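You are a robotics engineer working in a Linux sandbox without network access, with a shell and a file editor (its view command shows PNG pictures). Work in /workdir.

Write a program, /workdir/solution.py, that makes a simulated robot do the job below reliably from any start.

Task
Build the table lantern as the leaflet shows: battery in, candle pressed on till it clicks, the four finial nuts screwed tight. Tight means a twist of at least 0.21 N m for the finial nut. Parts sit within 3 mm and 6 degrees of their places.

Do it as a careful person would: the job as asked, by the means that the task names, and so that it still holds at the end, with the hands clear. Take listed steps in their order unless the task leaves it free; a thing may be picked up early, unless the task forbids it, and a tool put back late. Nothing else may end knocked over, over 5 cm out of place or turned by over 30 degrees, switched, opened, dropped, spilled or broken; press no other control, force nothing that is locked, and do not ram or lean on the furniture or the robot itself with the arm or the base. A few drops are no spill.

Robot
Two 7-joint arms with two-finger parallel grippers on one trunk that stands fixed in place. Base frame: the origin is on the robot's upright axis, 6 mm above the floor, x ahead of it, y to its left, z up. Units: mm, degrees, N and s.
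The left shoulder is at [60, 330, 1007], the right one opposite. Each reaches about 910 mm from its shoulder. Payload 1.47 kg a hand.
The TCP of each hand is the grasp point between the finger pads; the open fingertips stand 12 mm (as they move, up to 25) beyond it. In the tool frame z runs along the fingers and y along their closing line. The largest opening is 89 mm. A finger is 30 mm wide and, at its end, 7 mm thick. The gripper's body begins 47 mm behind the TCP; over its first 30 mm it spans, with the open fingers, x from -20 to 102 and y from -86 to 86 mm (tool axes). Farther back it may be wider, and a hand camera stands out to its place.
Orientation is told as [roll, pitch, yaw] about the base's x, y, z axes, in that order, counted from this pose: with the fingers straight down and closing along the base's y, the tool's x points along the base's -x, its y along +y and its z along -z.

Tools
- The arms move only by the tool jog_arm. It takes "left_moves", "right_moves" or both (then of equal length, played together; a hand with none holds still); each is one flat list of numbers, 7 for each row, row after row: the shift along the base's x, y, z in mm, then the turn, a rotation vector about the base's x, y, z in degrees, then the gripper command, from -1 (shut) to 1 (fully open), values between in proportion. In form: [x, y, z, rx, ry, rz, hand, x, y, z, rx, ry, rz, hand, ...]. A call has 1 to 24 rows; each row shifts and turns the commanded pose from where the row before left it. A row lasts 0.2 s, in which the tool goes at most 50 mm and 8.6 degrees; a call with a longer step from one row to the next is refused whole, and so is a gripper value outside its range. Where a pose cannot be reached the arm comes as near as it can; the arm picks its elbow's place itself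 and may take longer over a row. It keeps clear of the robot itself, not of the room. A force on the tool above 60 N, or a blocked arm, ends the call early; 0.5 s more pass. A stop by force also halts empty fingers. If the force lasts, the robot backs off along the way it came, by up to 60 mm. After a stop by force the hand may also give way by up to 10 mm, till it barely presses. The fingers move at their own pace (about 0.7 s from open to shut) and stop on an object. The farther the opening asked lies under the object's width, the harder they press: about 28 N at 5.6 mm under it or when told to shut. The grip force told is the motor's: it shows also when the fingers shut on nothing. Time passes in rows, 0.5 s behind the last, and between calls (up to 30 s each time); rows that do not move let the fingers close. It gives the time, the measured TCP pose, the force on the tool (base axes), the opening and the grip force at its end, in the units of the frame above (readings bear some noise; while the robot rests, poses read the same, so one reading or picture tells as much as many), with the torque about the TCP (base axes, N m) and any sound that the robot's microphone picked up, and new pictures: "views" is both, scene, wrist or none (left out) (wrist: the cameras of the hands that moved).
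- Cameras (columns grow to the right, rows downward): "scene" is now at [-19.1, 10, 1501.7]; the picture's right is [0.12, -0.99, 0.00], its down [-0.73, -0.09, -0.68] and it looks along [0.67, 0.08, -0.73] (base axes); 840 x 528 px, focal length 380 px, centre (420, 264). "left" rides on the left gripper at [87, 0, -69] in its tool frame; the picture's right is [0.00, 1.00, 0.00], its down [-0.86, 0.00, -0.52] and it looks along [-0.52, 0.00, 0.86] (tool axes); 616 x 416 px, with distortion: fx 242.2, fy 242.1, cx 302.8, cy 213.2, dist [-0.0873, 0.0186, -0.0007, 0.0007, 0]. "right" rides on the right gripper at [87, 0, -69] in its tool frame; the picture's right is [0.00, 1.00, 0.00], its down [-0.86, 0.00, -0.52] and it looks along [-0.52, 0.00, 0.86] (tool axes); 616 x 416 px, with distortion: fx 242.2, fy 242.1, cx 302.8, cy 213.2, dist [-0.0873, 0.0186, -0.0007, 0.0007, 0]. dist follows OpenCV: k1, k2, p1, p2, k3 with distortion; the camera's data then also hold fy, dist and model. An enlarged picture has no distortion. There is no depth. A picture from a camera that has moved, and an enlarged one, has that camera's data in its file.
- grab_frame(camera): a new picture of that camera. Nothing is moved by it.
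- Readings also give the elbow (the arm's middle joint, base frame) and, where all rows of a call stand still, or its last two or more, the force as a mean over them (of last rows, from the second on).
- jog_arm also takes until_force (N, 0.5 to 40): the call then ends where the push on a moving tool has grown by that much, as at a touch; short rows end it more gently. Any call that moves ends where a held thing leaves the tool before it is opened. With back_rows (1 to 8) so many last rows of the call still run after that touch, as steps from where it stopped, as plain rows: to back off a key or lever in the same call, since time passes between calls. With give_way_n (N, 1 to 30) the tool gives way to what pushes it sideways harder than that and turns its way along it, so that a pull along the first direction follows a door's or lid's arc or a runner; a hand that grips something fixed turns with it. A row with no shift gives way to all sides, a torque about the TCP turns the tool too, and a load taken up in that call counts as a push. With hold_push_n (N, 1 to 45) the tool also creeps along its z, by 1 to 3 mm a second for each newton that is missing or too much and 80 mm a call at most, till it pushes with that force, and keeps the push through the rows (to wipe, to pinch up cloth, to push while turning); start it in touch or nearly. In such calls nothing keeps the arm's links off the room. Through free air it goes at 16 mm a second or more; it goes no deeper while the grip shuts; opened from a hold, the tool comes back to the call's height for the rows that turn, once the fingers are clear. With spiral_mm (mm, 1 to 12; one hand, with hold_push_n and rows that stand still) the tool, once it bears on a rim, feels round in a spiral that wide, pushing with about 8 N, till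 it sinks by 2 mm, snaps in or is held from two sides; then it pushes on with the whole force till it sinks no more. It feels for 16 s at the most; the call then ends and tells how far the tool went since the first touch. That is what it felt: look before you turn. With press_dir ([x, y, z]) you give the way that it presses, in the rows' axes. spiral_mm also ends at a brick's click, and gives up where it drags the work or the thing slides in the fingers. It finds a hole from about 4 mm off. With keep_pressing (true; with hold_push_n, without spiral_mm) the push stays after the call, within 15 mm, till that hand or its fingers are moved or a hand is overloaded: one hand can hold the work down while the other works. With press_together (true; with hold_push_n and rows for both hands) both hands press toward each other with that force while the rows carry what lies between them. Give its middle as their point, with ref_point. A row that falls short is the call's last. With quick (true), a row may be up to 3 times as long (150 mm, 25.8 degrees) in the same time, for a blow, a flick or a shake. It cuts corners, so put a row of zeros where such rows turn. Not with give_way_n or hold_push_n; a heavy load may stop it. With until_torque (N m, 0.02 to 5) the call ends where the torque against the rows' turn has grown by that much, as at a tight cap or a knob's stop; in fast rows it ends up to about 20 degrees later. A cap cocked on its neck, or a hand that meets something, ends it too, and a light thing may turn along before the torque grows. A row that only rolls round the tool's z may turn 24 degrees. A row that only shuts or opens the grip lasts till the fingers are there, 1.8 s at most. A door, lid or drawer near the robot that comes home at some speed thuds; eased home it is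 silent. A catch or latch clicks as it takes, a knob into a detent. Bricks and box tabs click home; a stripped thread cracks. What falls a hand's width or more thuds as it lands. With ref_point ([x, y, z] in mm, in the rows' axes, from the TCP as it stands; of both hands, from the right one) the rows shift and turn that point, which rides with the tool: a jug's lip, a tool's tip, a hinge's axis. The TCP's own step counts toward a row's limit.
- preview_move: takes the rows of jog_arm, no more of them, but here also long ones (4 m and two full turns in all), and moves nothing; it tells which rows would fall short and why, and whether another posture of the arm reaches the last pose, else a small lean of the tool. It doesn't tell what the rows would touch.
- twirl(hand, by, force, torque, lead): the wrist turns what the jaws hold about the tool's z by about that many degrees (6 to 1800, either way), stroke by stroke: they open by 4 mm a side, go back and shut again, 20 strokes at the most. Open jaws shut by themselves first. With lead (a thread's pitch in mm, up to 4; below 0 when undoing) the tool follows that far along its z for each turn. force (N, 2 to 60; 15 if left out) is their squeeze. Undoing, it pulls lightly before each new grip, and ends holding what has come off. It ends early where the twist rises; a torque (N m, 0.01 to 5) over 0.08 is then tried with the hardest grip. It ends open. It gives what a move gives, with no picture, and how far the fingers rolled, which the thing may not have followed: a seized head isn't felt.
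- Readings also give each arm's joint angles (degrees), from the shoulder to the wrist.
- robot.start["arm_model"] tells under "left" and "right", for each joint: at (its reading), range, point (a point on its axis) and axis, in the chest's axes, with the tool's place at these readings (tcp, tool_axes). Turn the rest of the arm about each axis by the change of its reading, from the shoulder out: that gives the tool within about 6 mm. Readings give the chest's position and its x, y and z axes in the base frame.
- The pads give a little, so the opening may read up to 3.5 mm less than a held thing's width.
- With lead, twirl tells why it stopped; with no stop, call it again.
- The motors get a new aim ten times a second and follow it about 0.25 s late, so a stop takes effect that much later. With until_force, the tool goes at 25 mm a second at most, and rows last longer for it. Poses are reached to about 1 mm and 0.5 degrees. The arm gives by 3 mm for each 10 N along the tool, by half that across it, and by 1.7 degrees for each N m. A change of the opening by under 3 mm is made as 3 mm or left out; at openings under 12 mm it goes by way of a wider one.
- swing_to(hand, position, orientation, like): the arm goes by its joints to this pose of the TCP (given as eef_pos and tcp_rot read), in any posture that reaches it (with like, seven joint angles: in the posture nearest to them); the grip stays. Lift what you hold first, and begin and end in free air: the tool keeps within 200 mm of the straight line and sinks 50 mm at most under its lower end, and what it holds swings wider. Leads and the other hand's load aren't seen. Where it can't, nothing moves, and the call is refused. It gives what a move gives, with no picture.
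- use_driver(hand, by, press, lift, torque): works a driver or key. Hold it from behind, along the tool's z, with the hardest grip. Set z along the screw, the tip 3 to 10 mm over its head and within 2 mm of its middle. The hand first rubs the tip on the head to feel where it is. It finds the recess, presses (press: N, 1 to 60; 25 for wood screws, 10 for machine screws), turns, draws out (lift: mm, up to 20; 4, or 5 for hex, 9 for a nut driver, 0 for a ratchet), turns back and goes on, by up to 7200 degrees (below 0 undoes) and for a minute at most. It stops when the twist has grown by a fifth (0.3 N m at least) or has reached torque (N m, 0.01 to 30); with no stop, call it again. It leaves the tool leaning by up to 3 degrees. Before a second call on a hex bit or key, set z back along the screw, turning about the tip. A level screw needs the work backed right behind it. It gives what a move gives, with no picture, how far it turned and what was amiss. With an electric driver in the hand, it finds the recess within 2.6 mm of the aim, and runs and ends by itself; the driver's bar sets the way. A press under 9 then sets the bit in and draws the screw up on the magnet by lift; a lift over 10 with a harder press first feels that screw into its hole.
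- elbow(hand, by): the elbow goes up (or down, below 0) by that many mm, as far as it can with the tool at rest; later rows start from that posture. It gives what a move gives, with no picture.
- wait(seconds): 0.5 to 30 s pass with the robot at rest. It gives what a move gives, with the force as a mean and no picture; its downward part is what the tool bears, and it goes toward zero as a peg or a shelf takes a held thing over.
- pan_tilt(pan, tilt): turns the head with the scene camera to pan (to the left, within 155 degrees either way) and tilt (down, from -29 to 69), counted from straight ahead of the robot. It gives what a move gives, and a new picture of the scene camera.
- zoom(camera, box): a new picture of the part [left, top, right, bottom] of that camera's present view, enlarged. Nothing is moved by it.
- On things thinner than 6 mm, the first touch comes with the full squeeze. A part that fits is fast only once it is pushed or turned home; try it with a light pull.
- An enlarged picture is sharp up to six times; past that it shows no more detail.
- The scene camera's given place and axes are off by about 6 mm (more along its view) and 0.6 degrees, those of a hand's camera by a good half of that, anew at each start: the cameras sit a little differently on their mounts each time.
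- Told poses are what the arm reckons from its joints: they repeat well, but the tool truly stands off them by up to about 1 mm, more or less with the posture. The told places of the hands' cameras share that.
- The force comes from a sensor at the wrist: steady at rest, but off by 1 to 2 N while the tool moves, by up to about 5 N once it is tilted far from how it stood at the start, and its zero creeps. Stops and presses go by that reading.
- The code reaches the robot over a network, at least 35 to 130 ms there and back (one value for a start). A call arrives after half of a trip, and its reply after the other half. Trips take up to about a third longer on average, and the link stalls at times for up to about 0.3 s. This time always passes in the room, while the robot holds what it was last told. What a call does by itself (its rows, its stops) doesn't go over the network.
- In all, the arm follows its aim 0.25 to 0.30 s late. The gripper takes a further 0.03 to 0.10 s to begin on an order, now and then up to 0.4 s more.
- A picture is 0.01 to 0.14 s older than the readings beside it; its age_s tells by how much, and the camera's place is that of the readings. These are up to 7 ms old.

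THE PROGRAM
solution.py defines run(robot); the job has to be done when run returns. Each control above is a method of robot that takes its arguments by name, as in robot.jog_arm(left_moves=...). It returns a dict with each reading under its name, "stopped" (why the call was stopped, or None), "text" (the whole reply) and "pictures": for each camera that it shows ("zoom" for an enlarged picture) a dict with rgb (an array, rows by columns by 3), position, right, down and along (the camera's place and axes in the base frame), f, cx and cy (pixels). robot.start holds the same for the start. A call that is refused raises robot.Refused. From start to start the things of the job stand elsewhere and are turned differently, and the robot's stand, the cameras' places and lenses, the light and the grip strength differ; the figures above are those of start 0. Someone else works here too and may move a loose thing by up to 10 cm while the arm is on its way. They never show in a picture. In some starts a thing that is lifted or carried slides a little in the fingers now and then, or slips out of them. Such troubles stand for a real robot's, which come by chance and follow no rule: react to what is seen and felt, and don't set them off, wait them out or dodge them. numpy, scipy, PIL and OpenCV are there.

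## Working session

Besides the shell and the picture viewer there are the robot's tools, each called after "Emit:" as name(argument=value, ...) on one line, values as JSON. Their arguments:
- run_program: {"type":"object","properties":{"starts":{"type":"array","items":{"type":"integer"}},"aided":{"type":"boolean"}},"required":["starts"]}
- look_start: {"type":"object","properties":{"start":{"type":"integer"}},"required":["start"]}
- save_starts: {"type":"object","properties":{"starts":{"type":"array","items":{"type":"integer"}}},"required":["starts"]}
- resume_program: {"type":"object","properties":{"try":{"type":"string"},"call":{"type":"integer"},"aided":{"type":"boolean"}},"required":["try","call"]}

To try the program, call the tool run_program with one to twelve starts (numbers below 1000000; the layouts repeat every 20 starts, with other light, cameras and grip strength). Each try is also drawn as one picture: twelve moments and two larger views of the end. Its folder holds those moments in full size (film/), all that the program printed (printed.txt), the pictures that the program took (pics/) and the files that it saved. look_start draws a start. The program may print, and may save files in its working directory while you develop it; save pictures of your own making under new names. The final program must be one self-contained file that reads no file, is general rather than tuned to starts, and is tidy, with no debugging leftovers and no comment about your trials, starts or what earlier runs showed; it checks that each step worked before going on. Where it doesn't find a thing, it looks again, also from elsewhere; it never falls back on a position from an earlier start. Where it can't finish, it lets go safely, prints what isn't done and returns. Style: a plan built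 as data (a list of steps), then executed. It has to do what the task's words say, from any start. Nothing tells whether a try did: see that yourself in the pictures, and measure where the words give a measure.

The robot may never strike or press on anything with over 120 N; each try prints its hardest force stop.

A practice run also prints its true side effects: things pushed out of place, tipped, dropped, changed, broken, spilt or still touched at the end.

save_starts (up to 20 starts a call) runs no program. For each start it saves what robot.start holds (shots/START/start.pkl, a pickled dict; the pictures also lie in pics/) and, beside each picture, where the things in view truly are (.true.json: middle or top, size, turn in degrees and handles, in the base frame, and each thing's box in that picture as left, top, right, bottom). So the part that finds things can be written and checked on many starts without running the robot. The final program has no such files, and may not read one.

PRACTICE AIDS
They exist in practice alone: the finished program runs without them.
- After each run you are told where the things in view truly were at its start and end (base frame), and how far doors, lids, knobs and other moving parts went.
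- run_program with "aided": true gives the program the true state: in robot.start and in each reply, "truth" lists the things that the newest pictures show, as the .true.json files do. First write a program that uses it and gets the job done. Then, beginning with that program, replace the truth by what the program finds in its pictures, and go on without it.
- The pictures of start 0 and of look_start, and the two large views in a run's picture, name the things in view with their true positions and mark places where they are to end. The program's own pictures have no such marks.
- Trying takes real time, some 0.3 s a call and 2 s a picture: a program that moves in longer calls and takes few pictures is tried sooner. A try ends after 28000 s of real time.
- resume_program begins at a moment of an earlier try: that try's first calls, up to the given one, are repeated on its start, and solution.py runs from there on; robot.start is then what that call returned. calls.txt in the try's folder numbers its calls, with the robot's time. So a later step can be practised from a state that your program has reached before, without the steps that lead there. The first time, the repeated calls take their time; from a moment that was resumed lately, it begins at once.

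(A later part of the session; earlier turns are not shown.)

```bash
cd /workdir/dev; cat src/55_find.py; cat src/65_push.py; cat dl.sh cl.sh
```

```text
# ---------------------------------------------------------------- finding parts that have been moved or dropped

ROOM = np.array([400.0, 400.0, 260.0])      # the table is searched in rooms of this size
FARTHEST = 870.0                            # and no farther ahead than this
AREAS = [(x, y, 0) for x in (110, 310) for y in (500, 250, 0, -250, -500)]


def floor_under(things, places):
    """The height of what a part at each of the places would rest on; 0 beside the table."""
    floors = np.zeros(len(places))
    for thing in things:
        spots = carry(inv(thing.pose), places)[:, :2]
        for low, high in thing.shape.boxes:
            if (high - low)[:2].min() > 100:
                over = ((spots > low[:2]) & (spots < high[:2])).all(1)
                floors[over] = np.maximum(floors[over], thing.place[2] + high[2])
    return floors


def bed_down(job, part):
    """Takes the errors of sight out of a fallen part's pose: what is nearly level is level, and it rests on its floor."""
    pose = max((part.pose @ spin for spin in part.kind.symmetries), key=lambda pose: round(pose[2, 2], 1))
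    axis = max([*pose[:3, :3].T, *-pose[:3, :3].T], key=lambda axis: axis[2])
    if not part.kind.fold and abs(pose[2, 2]) < 0.997:
        pose = pose @ turn(z=heading(pose[2, :2]))
        axis = pose[:3, 0]
    if norm(axis[:2]) * norm(np.ptp(part.shape.corners, axis=0)) < 3.5:
        pose = shift(*part.middle) @ turn(*np.degrees(np.cross(axis, UP))) @ shift(*-part.middle) @ pose
    skin = carry(pose, part.shape.skin)
    lifts = floor_under(job.things(part), skin) - skin[:, 2]
    part.pose = shift(z=max(lifts[np.abs(lifts) < 3], default=0)) @ pose


def leaning_places(job, part, views):
    """Bodies at which the views may show a board that has come to lean on another one of its kind."""
    poses = [other.straightened @ shift(y=side * foot) @ turn(x=side * np.degrees((foot - top) / part.kind.height))
             for other in job.loose if other.kind is part.kind and other.stands
             for side, foot, top in itertools.product((-1, 1), (12, 16, 20, 24, 28), (5, 0, -5))]
    matches = search(views, part.shape, poses, (4, 24), 2, job.things(), keep=3) if poses else []
    return [pose for _, pose in matches]


def suspects(job, part, views, area):
    """Lists of poses, one for each place at which the views may show the part."""
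    kind, shape, reach = part.kind, part.shape, norm(np.ptp(part.shape.corners, axis=0)) / 2 + 20
    if kind.store == "rack":
        restings = [turn(z=yaw_of(job.stores["rack"].pose) + 90) @ turn(x=lean) for lean in (-7, 0, 7)]
    else:
        restings = [np.eye(4)] + [kind.lying(yaw) for yaw in range(0, 360, 20) if kind.topples and not kind.fold]
    poses = [shift(*area + floor * UP) @ pose for floor in (0, PLATE) for pose in restings]
    places = [Body(shape, pose) for _, pose in search(views[-2:], shape, poses, 144, 4, keep=2, admit=job.vacant)]
    corner = np.minimum(area - ROOM * (0.5, 0.5, 0), (FARTHEST - ROOM[0], np.inf, np.inf))
    for place in distinct(shape, fill_room(views, shape, corner, ROOM, 4, breed=False), reach - 10, 6) + places + [part]:
        poses = fill_room(views, shape, place.middle - reach, np.full(3, 2 * reach), reach / 40, breed=True)
        poses = [place.pose] + [body.pose for body in distinct(shape, poses, 2.5, 6)]
        yield poses + [pose @ likeness for pose in poses[:3] for likeness in kind.likenesses]
    if kind.store == "rack":
        yield from ([pose] for pose in leaning_places(job, part, views))


def unexplained(job, views, body):
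    """Whether the body rests on the known things, and is neither in the place of one nor a mere pattern on one."""
    inside = 0.8 * carry(body.pose, body.shape.skin) + 0.2 * body.middle
    strangeness = np.array([view.strangeness(inside) for view in views])
    return (body.gap(job.things(), 8) < 8 and job.vacant(inside).mean() > 0.4
            and np.nansum(strangeness) > 0.22 * np.isfinite(strangeness).sum())


def search_area(job, part, area):
    """Looks for the part about this place, from afar and from above; tells whether it is there."""
    points = np.r_[patch(shift(*area), 300, 300), patch(shift(*area + 60 * UP), 300, 300)]
    hand = job.hands_for(area)[0]
    job.rest()
    views = job.views(points, 0)
    for roll, lean in ((-70, 10), (0, 25)):
        job.look_from(hand, area + 20 * UP, 380, hand.outward(area) + roll * np.sign(hand.shoulder[1]), lean)
        views.append(job.look(hand.camera, points, 0))
    for view in views:
        view.compare(job.pieces())
    finds = []
    for poses in suspects(job, part, views, area):
        trial = Body(part.shape, poses[0])
        share = fit_best(views, trial, poses, job.things(), part.kind.tumbled, 3)
        if share > SEEN + 0.03 and unexplained(job, views, trial):
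            finds.append((share, trial, poses))
    for _, trial, poses in sorted(finds, key=lambda find: -find[0]):
        poses += [trial.pose @ likeness for likeness in (np.eye(4), *part.kind.likenesses)]
        closer = job.views(trial.corners) + views[-2:-1]
        if fit_best(closer, trial, poses, job.things(), part.kind.tumbled, 3) > CLEARLY_SEEN and unexplained(job, views, trial):
            part.pose = trial.pose
            return True
    return False


def hunt(job, part):
    """Searches the table for a lost part, beginning where it was last."""
    last = np.r_[part.middle[:2], job.table.place[2]]
    areas = sorted(carry(job.table.pose, AREAS), key=lambda area: norm(area - last))
    if not any(search_area(job, part, area) for area in [last, *areas, last]):
        raise Impasse(f"the {part.kind.name} is nowhere to be found")
    bed_down(job, part)
    job.lost.remove(part)
    job.loose.append(part)


def take_stock(job):
    """Looks where the lantern, the tray and the rack now stand, and finds what is lost."""
    job.rest()
    relocate(job, job.lantern, "lantern")
    for name, store in job.stores.items():
        before, riders = store.pose, [part for part in job.loose if store.gaps([part.place])[0] < 9]
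        relocate(job, store, name)
        if store.shape.apart(before, store.pose) < 1.8:
            store.pose = before
        for part in riders:
            part.pose = store.pose @ inv(before) @ part.pose
    for part in list(job.lost):
        hunt(job, part)


def sight_loose(job, part):
    """Looks closely at a waiting part; it counts as lost if it is not about where it was."""
    before, views = part.pose, job.views(part.corners)
    leans = (-12, -8, -4, 0, 4, 8, 12) if part.stands and part.kind.store == "rack" else (0,)
    fit_best(views, part, [part.straightened @ turn(x=lean) for lean in leans], job.things(), part.freedom, 2)
    if track(views, part, job.things(), 8, part.swing, part.freedom) < SEEN + 0.05:
        part.pose = before
        job.lose(part)
        raise Setback(f"the {part.kind.name} is not where it was")
    if part.kind is BATTERY:
        nubs = [Body(NUB, pose) for pose in (part.pose, part.pose @ BATTERY.inverted)]
        right, wrong = (support(views[:1], nub) if len(views[0].visible(nub)) else 0.3 for nub in nubs)
        log("nub", right, wrong)
        if wrong > right:
            part.pose = nubs[1].pose
            raise Setback("the battery lies the other way round")
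# ---------------------------------------------------------------- pushing a part to where it can be gripped

STRIDE = 5.0
PINCH = 3.0         # N, about what makes the rack slide
DRIFT = 35.0        # a store that has slid this far is not pushed against any more
STANCES = ((90, 0), (-90, 0), (0, 44), (180, 44), (0, 0), (180, 0))     # roll against the push, and opening
SLANTS = [(0, 0), (0, 15), (0, 35), (20, 0), (-20, 0), (20, 20), (-20, 20), (35, 0), (-35, 0), (0, 55)]   # sideways, outward
TIGHT_SLANTS = [(10, 0), (-10, 0), (0, -8), (20, -8), (-20, -8), (40, -8), (-40, -8), (0, -16), (30, -16), (-30, -16)]    # by the lantern


class Relief:
    """The heights of the things on the table, as seen from above."""
    CORNER, CELL, CELLS = np.array([300.0, -760.0]), 2.0, (340, 760)

    def __init__(self, things):
        self.heights = np.zeros(self.CELLS, np.float32)
        for index in range(self.CELLS[0]):
            cells = np.c_[np.full(self.CELLS[1], index), np.arange(self.CELLS[1])]
            starts, rays = np.c_[self.CORNER + self.CELL * cells, np.full(len(cells), 2000)], np.tile(-UP, (len(cells), 1))
            self.heights[index] = 2000 - np.min([thing.hits(starts, rays) for thing in things], axis=0, initial=2000)
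        self.swollen = cv2.dilate(self.heights, np.ones((3, 3)))

    def lifts(self, points, offsets, wary=False):
        """How far the points, moved by each offset, have to be raised to rest on the things; wary keeps them clear of steps."""
        cells = (points[:, :2] + np.asarray(offsets)[:, None, :2] - self.CORNER) / self.CELL
        xs, ys = np.moveaxis(np.clip(np.round(cells), 0, np.subtract(self.CELLS, 1)).astype(int), -1, 0)
        return ((self.swollen if wary else self.heights)[xs, ys] - points[:, 2]).max(1)


def underside(body, pitch, inset=0):
    """Points of the body as seen from below, without the outermost inset rows."""
    low, high = body.corners.min(0) - pitch, body.corners.max(0) + pitch
    xs, ys = np.mgrid[low[0]:high[0]:pitch, low[1]:high[1]:pitch]
    zs = body.hits(np.c_[xs.ravel(), ys.ravel(), 0 * xs.ravel()], np.tile(UP, (xs.size, 1))).reshape(xs.shape)
    return np.dstack([xs, ys, zs])[cv2.erode(np.isfinite(zs).astype(np.uint8), np.ones((2 * inset + 1,) * 2)) > 0]


@dataclass
class Stance:
    """A hand behind a part, with its fingertips at height 0. They bear on the part between its sole and its brim."""
    hand: Hand
    opening: float
    tool: np.ndarray
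    sole: float
    brim: float
    keen: bool      # the fingers lead with their square sides, at their lowest edge

    @cached_property
    def below(self):
        body = self.hand.body(self.tool, self.opening)
        skin = carry(self.tool, body.shape.skin)
        return np.r_[underside(body, 5), skin[skin[:, 2] < 45]]


@dataclass
class Push:
    """A straight push of a part that has been moved by offset. With a side, it rears a board up against a wall at its end."""
    offset: np.ndarray
    yaw: float
    length: float
    side: float = 0.0
    reared: np.ndarray = None
    stance: Stance = None
    height: float = 0.0

    @property
    def toward(self):
        return carry(turn(z=self.yaw), (1, 0, 0))

    def arc(self, height):
        """The way of the board's free edge from this height up, as seen from the foot of the wall. It begins with small steps."""
        first = np.arcsin(np.clip(height / self.side, 0, 0.9))
        angles = np.r_[first + np.array([0, 1.2, 2.4]) / self.side, np.linspace(first + 4 / self.side, np.pi / 2, 9)]
        return self.side * (np.outer(np.sin(angles), UP) - np.outer(np.cos(angles), self.toward))


class Pusher:
    """Finds the shortest series of pushes after which a part can be gripped. A steep board is pushed lengthwise at its foot."""

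    def __init__(self, job, part):
        self.job, self.part, self.relief = job, part, Relief(job.things(part))
        self.skin, self.below = carry(part.pose, part.shape.skin), underside(part, 1.5, inset=1)
        self.walls = [store for name, store in job.stores.items() if norm(store.place - job.origins[name]) < DRIFT]
        self.board = part.kind.store == "rack"
        self.steep = self.board and abs(part.pose[2, 1]) < 0.6
        self.yaws = [yaw_of(thing.pose) + angle for thing in (*job.stores.values(), job.lantern)
                     for angle in range(0, 360, 45 if thing is job.lantern else 90)]
        if self.steep:
            self.yaws = [heading(part.pose[:3, 1]) + angle for angle in (-90, 90)]
            self.skin, self.below = (points[points[:, 2] < points[:, 2].min() + 26] for points in (self.skin, self.below))

    def inside(self, offsets):
        return carry(inv(self.job.table.pose), self.part.middle + offsets)[..., 0]

    @lru_cache
    def stances(self, yaw):
        part, found = self.part, []
        frame = upright(*self.skin.mean(0)[:2], 0, yaw)
        xs, ys, zs = carry(inv(frame), self.skin).T
        cramped = part.gap([self.job.lantern], 40) < 40
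        lanes = (0, -10, 10, -14, 14) if self.steep else (0, -10, 10) if cramped else (0,)
        slants = SLANTS + TIGHT_SLANTS if cramped else SLANTS
        for lane, (aside, out), (roll, opening), hand in itertools.product(lanes, slants, STANCES, self.job.hands_for(part.middle)):
            tool = turn(*carry(turn(z=wrap(yaw, 90)), (aside, -out, 0))) @ pointing(yaw + roll)
            fingers = carry(inv(turn(z=yaw)) @ tool, hand_shape(opening).skin)
            lowest = fingers[:, 2].min()
            tips = fingers[fingers[:, 2] < lowest + 4]
            ahead = np.abs(ys - lane) < np.ptp(tips[:, 1]) / 2 + (-3 if self.steep else 3)
            if not self.steep and abs(lane) > np.ptp(tips[:, 1]) / 2 + 3:
                continue
            if not ahead.any() or np.ptp(ys) < opening + 25 * (opening > 0) or opening and abs(tool[2, 1]) > 0.03:
                continue
            near = fingers[fingers[:, 2] < lowest + np.ptp(zs[ahead]) + 1]
            tool = shift(*carry(frame, (xs[ahead].min() - 4 - near[:, 0].max(), lane - tips[:, 1].mean(), -lowest))) @ tool
            rear = zs[ahead & (xs < xs[ahead].min() + 6)]
            if abs(hand.roll(tool)) < ROLL_LIMIT and hand.body(shift(z=rear.min()) @ tool, opening).gap([part], 1) == 1:
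                keen = roll % 180 == 0 and tips[tips[:, 2] < lowest + 1, 0].max() > tips[:, 0].max() - 1.5
                found.append(Stance(hand, opening, tool, rear.min(), rear.max() - 2.5, keen))
        return found

    def pushes(self, offset):
        """The pushes for which the part itself has room."""
        lengths = np.arange(0, 91, STRIDE)
        for yaw in self.yaws:
            if not offset.any() and sum(abs(wrap(yaw - tried)) < 20 for tried in self.part.balked) > 1:
                continue
            offsets = offset + np.outer(lengths, carry(turn(z=yaw), (1, 0, 0)))
            brink = BRINK if self.board and not self.part.stands else min(self.inside(offset), 70)
            blocked = (np.diff(self.relief.lifts(self.below, offsets)) > 1.5) | (self.inside(offsets[1:]) < brink)
            room = lengths[np.argmax(np.r_[blocked, True])]
            yield from (Push(offset, yaw, length) for length in {15, 30, 60, room} if 15 <= length <= room)
            if self.board and not self.steep:
                yield from self.rearings(offset, yaw, room)

    def rearings(self, offset, yaw, room):
        """The push that rears the board up, if a side of the rack or the tray stands square across its way."""
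        part, kind = self.part, self.part.kind
        floor = self.skin[:, 2].min() + np.diff(self.relief.lifts(self.below, [0 * offset, offset]))[0]
        frame = upright(*(part.middle + offset)[:2], floor, yaw)
        starts, rays = carry(frame, [(0, y, z) for y in (-25, 0, 25) for z in (3, 7)]), np.tile(frame[:3, 0], (6, 1))
        walls = np.min([store.hits(starts, rays) for store in self.walls], axis=0, initial=1000)
        half = carry(inv(frame), self.skin + offset)[:, 0].max()
        if half - 4 < walls.max() < half + room + 2 * STRIDE and np.ptp(walls) < 0.5:
            sideways = abs(part.pose[:3, 0] @ frame[:3, 0]) > 0.71
            side = np.ptp(kind.shape.corners, axis=0)[0 if sideways else 2]
            reared = frame @ upright(walls[0] - 2.5, 0, side / 2, 90) @ turn(y=90 * sideways) @ shift(z=-kind.height / 2)
            yield Push(offset, yaw, max(walls[0] + half - side, 0), side, reared)

    def equip(self, push):
        """Gives the push a stance and a height at which the hand has room all the way; tells whether there is one."""
        offsets = push.offset + np.outer(np.linspace(0, push.length + 4, int(push.length / STRIDE) + 2), push.toward)
        levels = np.minimum.accumulate(self.relief.lifts(self.below, offsets)) - self.relief.lifts(self.below, 0 * offsets[:1])
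        for stance in self.stances(push.yaw):
            rough = shift(*offsets[0] + (stance.sole + levels[0]) * UP) @ stance.tool
            if push.side and not stance.keen or not stance.hand.reaches(rough):
                continue
            height = max(self.relief.lifts(stance.below, offsets, wary=True).max() + 1.2, stance.sole + levels[-1] - 9 * (push.side > 0))
            route = np.r_[offsets[[0, -1]], offsets[-1] + push.arc(1)[1:] - push.arc(1)[0] if push.side else np.zeros((0, 3))]
            if (height < stance.brim + levels[-1] and (self.relief.lifts(stance.below, route, wary=True) < height + route[:, 2]).all()
                    and all(stance.hand.reaches(shift(*offset + height * UP) @ stance.tool) for offset in route)):
                push.stance, push.height = stance, height
                return True
        return False

    def first_push(self):
        job, part, order, visited = self.job, self.part, itertools.count(), {(0, 0)}
        queue = [(0, next(order), 0, None, None)]
        while queue and len(visited) < (500 if part.kind is PANEL else 150):
            _, _, cost, push, first = heapq.heappop(queue)
            end = push.offset + push.length * push.toward if push else np.zeros(3)
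            if push:
                cell = tuple(np.round(end[:2] / 14))
                if not push.side and cell in visited or not self.equip(push):
                    continue
                pose = push.reared if push.side else shift(*end + self.relief.lifts(self.below, [end])[0] * UP) @ part.pose
                hopeless = part.kind is PANEL and abs(pose[2, 1]) > 0.9 and self.inside(end) > BRINK + 10
                if not hopeless and any(any_ways(job, part, pose)):
                    log("push to", end, cost, len(visited), push.side)
                    if first.length > 30 and self.skin[:, 2].min() > job.table.place[2] + PLATE + 4:
                        first.length, first.side = 30, 0        # it may tip off the ribs, so it is looked at again soon
                    return first
                if push.side:
                    continue
                visited.add(cell)
            for step in self.pushes(end):
                total = cost + 50 + step.length
                heapq.heappush(queue, (total - 150 * (step.side == part.kind.height), next(order), total, step, first or step))
        return None


def rear_up(hand, toward, arc):
    """Raises a board along the arc, keeping it pinched between the foot of the wall and a fingertip set low on its edge."""
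    def excess(here):
        return min((hand.force - hand.tare) @ here / norm(here) - PINCH, PINCH)

    def pinch(here, there, farthest=np.inf):
        step = there - here + 0.4 * excess(here) * here / norm(here)
        hand.jog([np.r_[step - max(step @ toward - farthest, 0) * toward, 0, 0, 0] / 2] * 2)

    hand.jog([np.r_[ahead * toward + up * UP, 0, 0, 0] for ahead, up in ((-2, 0), (0, -3.2), (0, 0), (2.5, 0), (1.5, 0.5))])
    for here, there in zip(arc, arc[1:4]):
        for _ in range(3):
            if excess(here) < -1.2:
                pinch(here, here)
        pinch(here, there)
    end = (hand.pose[:3, 3] - 1.06 * arc[3]) @ toward - 4
    for here, there in zip(arc[3:], arc[4:]):
        pinch(here, there, end - hand.pose[:3, 3] @ toward)
    hand.move((end - hand.pose[:3, 3] @ toward) * toward, 1)
    hand.move(12 * UP, 1)


def shove(job, part, push):
    """Pushes the part with the fingertips, which first feel for what is under them, and finds it again."""
    hand, tool = job.use(push.stance.hand), shift(z=push.height) @ push.stance.tool
    log("shove", hand.side, push.stance.opening, to_vector(tool), push.yaw, push.length, push.side, push.height - job.table.place[2])
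    before, square = part.pose, np.abs(np.cross(UP, push.toward) @ part.pose[:3, :3]).max() > 0.96
    hand.travel(hand.eased(shift(z=part.corners[:, 2].max() + 30 - push.height) @ tool, (0, 0, 25)), job.things(), push.stance.opening)
    if not hand.follow([shift(z=5) @ tool], 4, until_force=5):
        lift = hand.pose[2, 3] + 1.5 - tool[2, 3] if hand.follow([shift(z=-4) @ tool], 1, until_force=3) else 0
        hand.follow([shift(z=lift) @ tool])
        hand.tare = hand.force
        hand.move((push.length + 4 + 5 * (push.side > 0)) * push.toward, 2, until_force=5)
        gone = (hand.pose - tool)[:3, 3] @ push.toward - 4
        if push.side and square and gone > push.length - 4:
            floor = Body(part.shape, push.reared).corners[:, 2].min()
            rear_up(hand, push.toward, push.arc(max(push.height + lift - 1.5, push.stance.sole) - floor))
            part.pose = push.reared
        else:
            hand.move(2 * UP - 4 * push.toward)
            part.pose = shift(*gone * push.toward) @ part.pose
    job.lose(part)
    take_stock(job)
    still_flat = push.side and abs(part.pose[:3, 1] @ before[:3, 1]) > 0.98
    if still_flat or norm(part.middle - Body(part.shape, before).middle) < 6:
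        hand.failures.append(tool)
        part.balked += (push.yaw,)
    else:
        part.balked = ()
#!/bin/bash
# dl.sh RUN FROMCALL : short story of a drop test
awk -v a=${2:-0} -F'[][]' '$2+0>=a' $(ls -d /workdir/runs/$1*)/log.txt | grep -h -E "INJECT|FOUND|RESULT|SAY|shove|\] way" | grep -v -E "direct|seated|slipped" | sed -E 's/([0-9]\.[0-9])[0-9]+/\1/g; s/\[ +/[/g; s/shove ([a-z])[a-z]+ ([0-9]+) \[[^]]*\]/shove \1\2/; s/(skirt|lattice) (board|panel)//g; s/  +/ /g' | cut -c1-90 | uniq -f1
#!/bin/bash
# cl.sh RUN FROMCALL TOCALL [width]
awk -v a=$2 -v b=$3 -F'[][]' '$2+0>=a && $2+0<=b' $(ls -d /workdir/runs/$1*)/log.txt | sed 's/  */ /g; s/\[ /[/g; s/jog_a //; s/ t [0-9.]* / /' | cut -c1-${4:-200}
```

```bash
cd /workdir/dev; ./cl.sh 064_start23 1990 2121 220 | cut -c1-220 | head -150
```

```text
[1991] track lantern (12, 6) sup 0.69 [0.6 0.64 0.68] [586.31 12.56 729.91 -0. 0. 1.37] moved [0.01 0.12 0.29 -0. 0. 0.04]
[1992] . l 3 [0. 0. 48.9] [638.2, -37.7, 984.2] [1.7, 2.1, 169.6] F [-0.9, 0.1, 0.4] w 35.5 stops so far: 1
[1996] fit lantern sup [0.6 0.78 0.77] [586.4 12.69 729.71 -0. 0. 1.12] moved [0.09 0.12 0.09 -0. 0. -0.25]
[1996] best nut 4 sup 0.84 [0.83 0.84 0.82] moved [0.04 0.15 0.8 -0.42 0.24 -0. ]
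[1996] inspect finial nut [0.18 0.26 1. -0.42 0.24 0.25]
[1996] STEP 19 finial nut 2 tight cpu 961 real 4273 MB 363
[1996] way left [-6.15 0. 8.66 0. 0. 0. ] 
[1997] . l 12 [55.5 263.5 -145.6] [693.8, 225.1, 838.4] [0.1, 0.1, -176.4] F [-0.7, -0.1, 0.1] w 35.5 stops so far: 1
[2001] best nut 1 sup 0.82 [0.85 0.67 0. ] moved [-0.1 0.21 1.87 -0.1 -0.26 0. ]
[2001] track nut (8, 5) sup 0.82 [0.85 0.63 0. ] [687.43 225.35 755.44 -95.07 152.65 0.31] moved [0.06 0.11 0.23 0.01 0.02 -0. ]
[2002] . l 16 [-0.2 0.5 -74.6] {'until_force': 5} [693.9, 224.8, 765.0] [-0.2, 0.0, -176.1] F [-1.1, 0.1, 2.4] w 35.5 stops so far: 1
[2003] . l 1 [0. 0. 0.] [693.9, 224.8, 765.0] [-0.2, 0.0, -176.1] F [-0.8, 0.1, 2.5] w 35.5 stops so far: 1
[2004] . l 2 [-0.2 0.6 -0.5] [693.9, 225.0, 765.0] [0.0, 0.0, -176.1] F [-0.6, -1.6, 3.2] w 36.0 stops so far: 1
[2005] . l 2 [-0.2 0.4 -0.5] [694.0, 225.3, 764.9] [0.0, 0.0, -176.1] F [-1.8, -1.7, 4.8] w 36.0 stops so far: 1
[2006] . l 2 [-0.3 0.3 -0.5] [693.7, 225.6, 765.0] [0.0, 0.1, -176.1] F [0.0, -1.8, 4.2] w 36.0 stops so far: 1
[2007] . l 1 [0. 0. 0.] [693.5, 227.2, 765.7] [-0.1, 0.1, -176.0] F [-2.7, 0.6, 6.8] w 22.3 stops so far: 1
[2008] . l 3 [0. 0. 14.] [692.5, 226.7, 776.7] [-0.2, 0.2, -176.0] F [-0.6, -0.3, 0.1] w 22.3 stops so far: 1
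[2009] . l 17 [-186.1 -53.6 -4.4] [506.5, 173.9, 772.2] [22.3, 89.8, -154.1] F [-1.1, -0.6, -0.7] w 22.3 stops so far: 1
[2013] best nut 1 sup 0.59 [0.69 0.26 0.19] moved [2.84 0.72 -2.16 0.43 -7.44 -0. ]
[2013] best nut 25 sup 0.60 [0.69 0.26 0.19] moved [2.82 0.7 -2.06 0.32 -7.73 0.02]
[2014] . l 7 [1.5 -0.1 -24.7] {'until_force': 5} [508.1, 173.5, 748.4] [179.1, 82.0, 1.9] F [-1.8, -0.6, 0.1] w 22.3 stops so far: 1
[2015] . l 1 [0. 0. 0.] [508.2, 173.4, 748.4] [179.1, 82.1, 1.9] F [-1.5, 0.0, 0.1] w 22.3 stops so far: 1
[2016] . l 2 [-0.1 0.4 -0.6] [508.1, 173.4, 748.4] [179.4, 82.0, 2.2] F [-2.1, -0.1, 2.4] w 22.3 stops so far: 1
[2017] . l 2 [-0. 0.4 -0.6] [508.1, 173.4, 748.4] [179.1, 82.0, 1.9] F [-2.2, -1.9, 4.4] w 22.3 stops so far: 1
[2018] . l 2 [-0. 0.4 -0.6] [508.1, 173.4, 748.4] [179.0, 82.0, 1.8] F [-2.6, -2.0, 5.0] w 22.3 stops so far: 1
[2019] . l 2 [-0. 0.4 -0.6] [508.1, 173.4, 748.4] [179.3, 82.0, 2.1] F [-2.9, -2.2, 6.7] w 22.3 stops so far: 1
[2020] . l 2 [-0. 0.4 -0.6] [508.1, 173.5, 748.4] [178.6, 81.9, 1.4] F [-2.9, -3.6, 6.9] w 22.3 stops so far: 1
[2021] . l 2 [-0. 0.3 -0.7] [508.1, 173.4, 748.4] [178.9, 81.9, 1.7] F [-3.5, -3.6, 8.9] w 22.3 stops so far: 1
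[2022] . l 2 [-0. 0.4 -0.7] [508.1, 173.5, 748.4] [178.8, 81.9, 1.5] F [-4.1, -5.0, 10.9] w 22.3 stops so far: 1
[2023] . l 2 [-0. 0.3 -0.7] [508.1, 173.5, 748.4] [178.8, 81.9, 1.5] F [-3.9, -5.0, 10.8] w 22.3 stops so far: 1
[2023] aimed [5.09 0.51 0.04 -0.31 0.31 -0.02]
[2024] . l 9 [0. 0. -10.1] {'until_force': 3.5} [507.9, 175.1, 748.6] [178.9, 82.1, 1.7] F [-1.4, -1.6, 0.8] w 22.3 stops so far: 1 | STOP 3 (left hand): on the row's line, as far along as the tool got
[2024] lower -5 [5.26 -1.11 -0.07 -0.21 0.11 -0. ] [2.5 3.4 -10. ]
[2025] . l 2 [0.6 0.8 0. ] [508.6, 177.2, 748.3] [179.2, 82.1, 2.1] F [-1.9, -1.6, 0.9] w 22.3 stops so far: 1
[2026] . l 2 [0.5 0.8 0. ] [508.6, 177.2, 748.3] [179.2, 82.1, 2.0] F [-1.9, -1.3, 0.9] w 22.3 stops so far: 1
[2027] . l 2 [0.5 0.9 0. ] [509.7, 178.1, 748.5] [179.2, 82.1, 2.1] F [-2.5, -1.5, 1.1] w 22.3 stops so far: 1
[2028] . l 2 [0.4 0.9 0. ] [510.2, 179.8, 748.8] [179.2, 82.1, 2.1] F [-1.5, -1.4, 0.5] w 22.3 stops so far: 1
[2029] . l 11 [0. 0. -2.] [510.1, 179.7, 748.7] [-179.5, 82.2, 3.3] F [-3.2, -1.2, 5.4] w 22.3 stops so far: 1
[2030] . l 2 [0.2 1. 0. ] [510.1, 179.8, 748.7] [179.9, 82.2, 2.8] F [-2.6, -2.9, 5.4] w 22.3 stops so far: 1
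[2031] . l 2 [0.3 0.5 0. ] [510.1, 179.8, 748.7] [179.9, 82.2, 2.8] F [-2.7, -2.9, 5.3] w 22.3 stops so far: 1
[2032] . l 2 [0.3 0.5 0. ] [510.2, 180.0, 748.7] [179.7, 82.3, 2.6] F [-4.8, -4.4, 5.8] w 22.3 stops so far: 1
[2033] . l 9 [0. 0. -10.3] {'until_force': 3.5} [510.2, 181.1, 748.8] [-179.5, 82.4, 3.5] F [-2.3, -1.7, 1.2] w 22.3 stops so far: 1 | STOP 4 (left hand): on the row's line, as far along as the tool got
[2033] lower -5 [5.41 -7. 2.58 0.01 -0.18 0.22] [1.6 3.3 -9.6]
[2034] . l 2 [0.4 0.8 0. ] [510.8, 182.1, 749.0] [-179.2, 82.0, 3.3] F [-3.1, -1.6, 2.3] w 22.3 stops so far: 1
[2035] . l 2 [0.2 0.8 0. ] [511.5, 182.9, 748.9] [-179.5, 82.0, 3.1] F [-3.1, -1.7, 1.8] w 22.3 stops so far: 1
[2036] . l 2 [0.2 0.8 0. ] [511.5, 183.8, 749.0] [-179.6, 82.0, 3.0] F [-1.6, -1.6, 0.9] w 22.3 stops so far: 1
[2037] . l 2 [0.6 0.8 0. ] [512.3, 184.6, 749.3] [-179.4, 82.0, 3.1] F [-2.0, -1.3, 0.9] w 22.3 stops so far: 1
[2038] . l 11 [0. 0. -2.] [512.3, 184.6, 749.2] [-179.0, 82.1, 3.5] F [-2.7, -0.9, 7.0] w 22.3 stops so far: 1
[2039] . l 2 [0.3 1. 0. ] [512.3, 184.6, 749.2] [-179.1, 82.0, 3.5] F [-2.4, -2.7, 5.0] w 22.3 stops so far: 1
[2040] . l 2 [0.4 0.6 0. ] [512.3, 184.7, 749.2] [-179.2, 82.1, 3.4] F [-5.0, -2.4, 5.7] w 22.3 stops so far: 1
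[2041] . l 2 [-0.3 0.6 0. ] [512.4, 184.9, 749.2] [-179.4, 82.1, 3.3] F [-4.6, -3.9, 5.7] w 22.3 stops so far: 1
[2042] . l 2 [-0.2 0.3 0. ] [512.4, 185.1, 749.3] [-179.6, 82.0, 2.9] F [-2.5, -4.1, 5.1] w 22.3 stops so far: 1
[2043] . l 9 [0. 0. -11.] {'until_force': 3.5} [512.0, 186.2, 749.1] [-179.5, 82.0, 3.1] F [-1.7, -1.3, 0.9] w 22.3 stops so far: 1 | STOP 3 (left hand): on the row's line, as far along as the tool got
[2043] lower -5 [5.77 -11.92 4.7 -0.39 0.22 0.22] [2.2 3.7 -9.9]
[2044] . l 2 [0.6 0.9 0. ] [512.7, 187.3, 749.4] [-179.8, 82.0, 2.7] F [-2.2, -2.8, 1.0] w 22.3 stops so far: 1
[2045] . l 2 [0.4 0.6 0. ] [512.8, 187.4, 749.5] [179.8, 81.9, 2.2] F [-3.4, -4.1, 1.0] w 22.3 stops so far: 1
[2046] . l 11 [0. 0. -2.] [512.9, 187.6, 749.5] [-178.9, 81.8, 3.6] F [-4.1, -2.4, 4.2] w 22.3 stops so far: 1
[2047] . l 2 [-0. 0.6 0. ] [513.0, 187.7, 749.6] [-179.4, 81.8, 3.0] F [-3.2, -4.7, 6.3] w 22.3 stops so far: 1
[2048] . l 10 [0. 0. -11.3] {'until_force': 3.5} [513.0, 187.7, 749.6] [-179.9, 81.9, 2.5] F [-0.9, -3.0, 0.5] w 22.3 stops so far: 1 | STOP 2 (left hand): on the row's line, as far along as the tool got
[2048] lower -5 [6.29 -13.33 5.79 -0.59 0.32 0.16] [3. 2. -10.3]
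[2049] . l 2 [0.8 0.5 0. ] [513.3, 188.3, 749.8] [179.2, 81.9, 2.0] F [-3.2, -4.6, 1.3] w 22.3 stops so far: 1
[2050] . l 11 [0. 0. -2.] [513.6, 188.9, 749.4] [-179.5, 82.1, 3.4] F [-4.8, -3.6, 5.9] w 22.3 stops so far: 1
[2051] . l 2 [-0.2 0.4 0. ] [513.7, 188.9, 749.5] [-179.9, 82.0, 3.1] F [-2.5, -3.2, 5.1] w 22.3 stops so far: 1
[2052] . l 2 [0.4 0.4 0. ] [513.5, 189.1, 749.6] [-179.9, 81.8, 2.9] F [-3.2, -5.0, 6.5] w 22.3 stops so far: 1
[2053] . l 10 [0. 0. -11.3] {'until_force': 3.5} [513.4, 189.2, 749.7] [179.5, 81.9, 2.3] F [-1.5, -2.9, 0.7] w 22.3 stops so far: 1 | STOP 2 (left hand): on the row's line, as far along as the tool got
[2053] lower -5 [6.39 -14.86 6.29 -0.2 0.31 0.08] [2.4 2.1 -10.1]
[2054] . l 2 [0.6 0.5 0. ] [513.6, 189.3, 749.7] [179.2, 81.9, 2.0] F [-3.5, -4.4, 1.1] w 22.3 stops so far: 1
[2055] . l 11 [0. 0. -2.] [515.3, 190.6, 749.5] [-179.5, 82.1, 3.4] F [-2.7, -3.0, 6.6] w 22.3 stops so far: 1
[2056] . l 2 [0.3 0.5 0. ] [515.3, 190.6, 749.5] [-179.6, 82.1, 3.3] F [-2.4, -3.0, 5.9] w 22.3 stops so far: 1
[2057] . l 2 [0.4 0.5 0. ] [515.4, 191.1, 749.5] [179.9, 82.1, 2.9] F [-2.3, -4.0, 5.8] w 22.3 stops so far: 1
[2058] . l 2 [0.4 0.2 0. ] [515.4, 191.1, 749.5] [-179.6, 82.2, 3.4] F [-4.9, -3.1, 6.5] w 22.3 stops so far: 1
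[2059] . l 2 [-0.3 0.5 0. ] [515.4, 191.1, 749.5] [-180.0, 82.2, 3.0] F [-4.9, -4.8, 6.8] w 22.3 stops so far: 1
[2060] . l 10 [0. 0. -11.1] {'until_force': 3.5} [515.3, 191.0, 749.5] [-179.8, 82.2, 3.0] F [-1.5, -3.0, 1.4] w 22.3 stops so far: 1 | STOP 4 (left hand): on the row's line, as far along as the tool got
[2060] lower -5 [6.14 -16.54 8.28 -0.19 0.02 0.18] [2.4 2. -9.4]
[2060] SAY finial nut 2 tight: the finial nut does not go in
[2061] . l 11 [0. 0. 206.4] {'until_force': 12} [515.5, 193.7, 956.2] [179.3, 81.9, 2.3] F [-1.4, -0.6, -0.6] w 22.3 stops so far: 1
[2065] track lantern (12, 6) sup 0.69 [0.6 0.55 0.56] [587.52 11.84 730.48 -0. -0. 1.38] moved [1.11 -0.87 0.86 -0. 0. 0.27]
[2066] . l 7 [-37.3 139.1 -187.4] [478.4, 333.0, 768.7] [179.5, 82.0, 2.4] F [-1.3, -0.7, -0.4] w 22.3 stops so far: 1
[2070] best nut 1 sup 0.52 [0.64 0.27 0.19] moved [1.74 0.12 -1.48 0.45 -3.27 -0. ]
[2070] best nut 25 sup 0.52 [0.63 0.28 0.18] moved [2.03 0.12 -1.67 0.33 -4.12 0.05]
[2071] . l 7 [1.4 0.2 -24.4] {'until_force': 5} [479.2, 332.1, 747.5] [-179.6, 78.7, 3.4] F [-1.8, -0.5, 0.2] w 22.3 stops so far: 1 | STOP 7 (left hand): on the row's line, as far along as the tool got
[2071] SAY finial nut 2 tight: the finial nut met something on its way down
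[2072] . l 11 [0. 0. 206.8] {'until_force': 12} [479.5, 332.6, 954.5] [177.9, 78.8, 0.9] F [-1.1, -0.7, -0.8] w 22.3 stops so far: 1
[2076] track lantern (12, 6) sup 0.72 [0.75 0.6 0.61] [587.08 11.84 730.5 0. -0. 1.43] moved [-0.44 0.01 0.88 0. -0. 0.05]
[2076] SAY finial nut 2 tight: there is no room to put the finial nut down
[2080] track lantern (12, 6) sup 0.73 [0.75 0.58 0.62] [587.06 11.83 730.56 0. -0. 1.42] moved [-0.02 -0.01 0.94 0. -0. -0. ]
[2080] SAY finial nut 2 tight: there is no room to put the finial nut down
[2084] track lantern (12, 6) sup 0.73 [0.75 0.6 0.62] [587.06 11.86 730.51 0. -0. 1.43] moved [0. 0.03 0.89 0. -0. 0.01]
[2084] SAY finial nut 2 tight: there is no room to put the finial nut down
[2088] track lantern (12, 6) sup 0.72 [0.74 0.59 0.63] [587.07 11.85 730.52 0. -0. 1.44] moved [0.01 -0.01 0.9 0. -0. 0.01]
[2088] SAY finial nut 2 tight: there is no room to put the finial nut down
[2092] track lantern (12, 6) sup 0.73 [0.74 0.61 0.63] [587.01 11.9 730.53 0. -0. 1.42] moved [-0.06 0.05 0.91 0. -0. -0.02]
[2092] SAY finial nut 2 tight: there is no room to put the finial nut down
[2096] track lantern (12, 6) sup 0.73 [0.75 0.6 0.62] [587.04 11.88 730.53 0. -0. 1.44] moved [0.03 -0.01 0.91 0. -0. 0.02]
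[2096] SAY finial nut 2 tight: there is no room to put the finial nut down
[2100] track lantern (12, 6) sup 0.73 [0.75 0.59 0.62] [587.07 11.81 730.5 0. -0. 1.43] moved [0.03 -0.07 0.88 0. -0. -0.01]
[2100] SAY finial nut 2 tight: there is no room to put the finial nut down
[2104] track lantern (12, 6) sup 0.73 [0.75 0.61 0.63] [587. 11.9 730.51 0. -0. 1.41] moved [-0.07 0.09 0.89 0. -0. -0.01]
[2104] SAY finial nut 2 tight: there is no room to put the finial nut down
[2108] track lantern (12, 6) sup 0.73 [0.74 0.61 0.63] [587.03 11.92 730.52 0. -0. 1.42] moved [0.03 0.01 0.9 0. -0. 0.01]
[2108] SAY finial nut 2 tight: there is no room to put the finial nut down
[2112] track lantern (12, 6) sup 0.73 [0.75 0.6 0.62] [587.04 11.87 730.52 0. -0. 1.42] moved [0. -0.05 0.9 0. -0. 0. ]
[2112] SAY finial nut 2 tight: there is no room to put the finial nut down
[2112] SAY giving up: there is no room to put the finial nut down
[2113] . l 12 [106.5 246. -24.7] [502.9, 384.1, 948.8] [41.0, 81.8, -134.7] F [-1.0, -0.7, -0.9] w 22.3 left hand out of reach, approached as far as the arm can: row 3 (row 3: joint 2, 6 at its end (1 is at the shoulder)
[2114] . l 8 [0. 0. 148.] [502.9, 383.2, 952.9] [41.0, 81.8, -134.8] F [-1.1, -0.6, -0.7] w 22.3 left hand out of reach, approached as far as the arm can: row 1 (row 1: joint 2, 6 at its end (1 is at the shoulder); short
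[2115] . swing l 1 [0. 0. 0.] [529.5, 471.2, 874.6] [75.4, 40.3, -89.1] F [-0.9, -0.7, -1.2] w 22.3 stops so far: 1
[2116] . swing l 1 [0. 0. 0.] [594.2, 492.7, 975.7] [97.8, 2.6, -77.2] F [-0.9, -0.5, -1.0] w 22.3 stops so far: 1
[2117] . swing l 1 [0. 0. 0.] [550.1, 543.3, 1287.6] [137.6, -17.3, -83.8] F [-1.0, -0.7, -0.7] w 22.3 stops so far: 1
[2118] REFUSED swing_to it found no way there; nothing moved
[2118] SAY giving up: swing_to was refused: it found no way there; nothing moved
[2119] . l 22 [-140.1 -113.3 -190.8] [409.6, 430.4, 1095.1] [-0.1, -32.9, -69.8] F [-0.5, -0.4, -0.3] w 22.3 stops so far: 1
[2120] . swing l 1 [0. 0. 0.] [409.8, 430.3, 1096.1] [-0.1, -32.9, -69.8] F [-1.1, -0.9, -0.3] w 22.3 stops so far: 1
[2120] SAY Not done: finial nut 2 tight; finial nut 3 tight; finial nut 4 tight; roof; hands clear
[2120] END cpu 1068 real 4605
```

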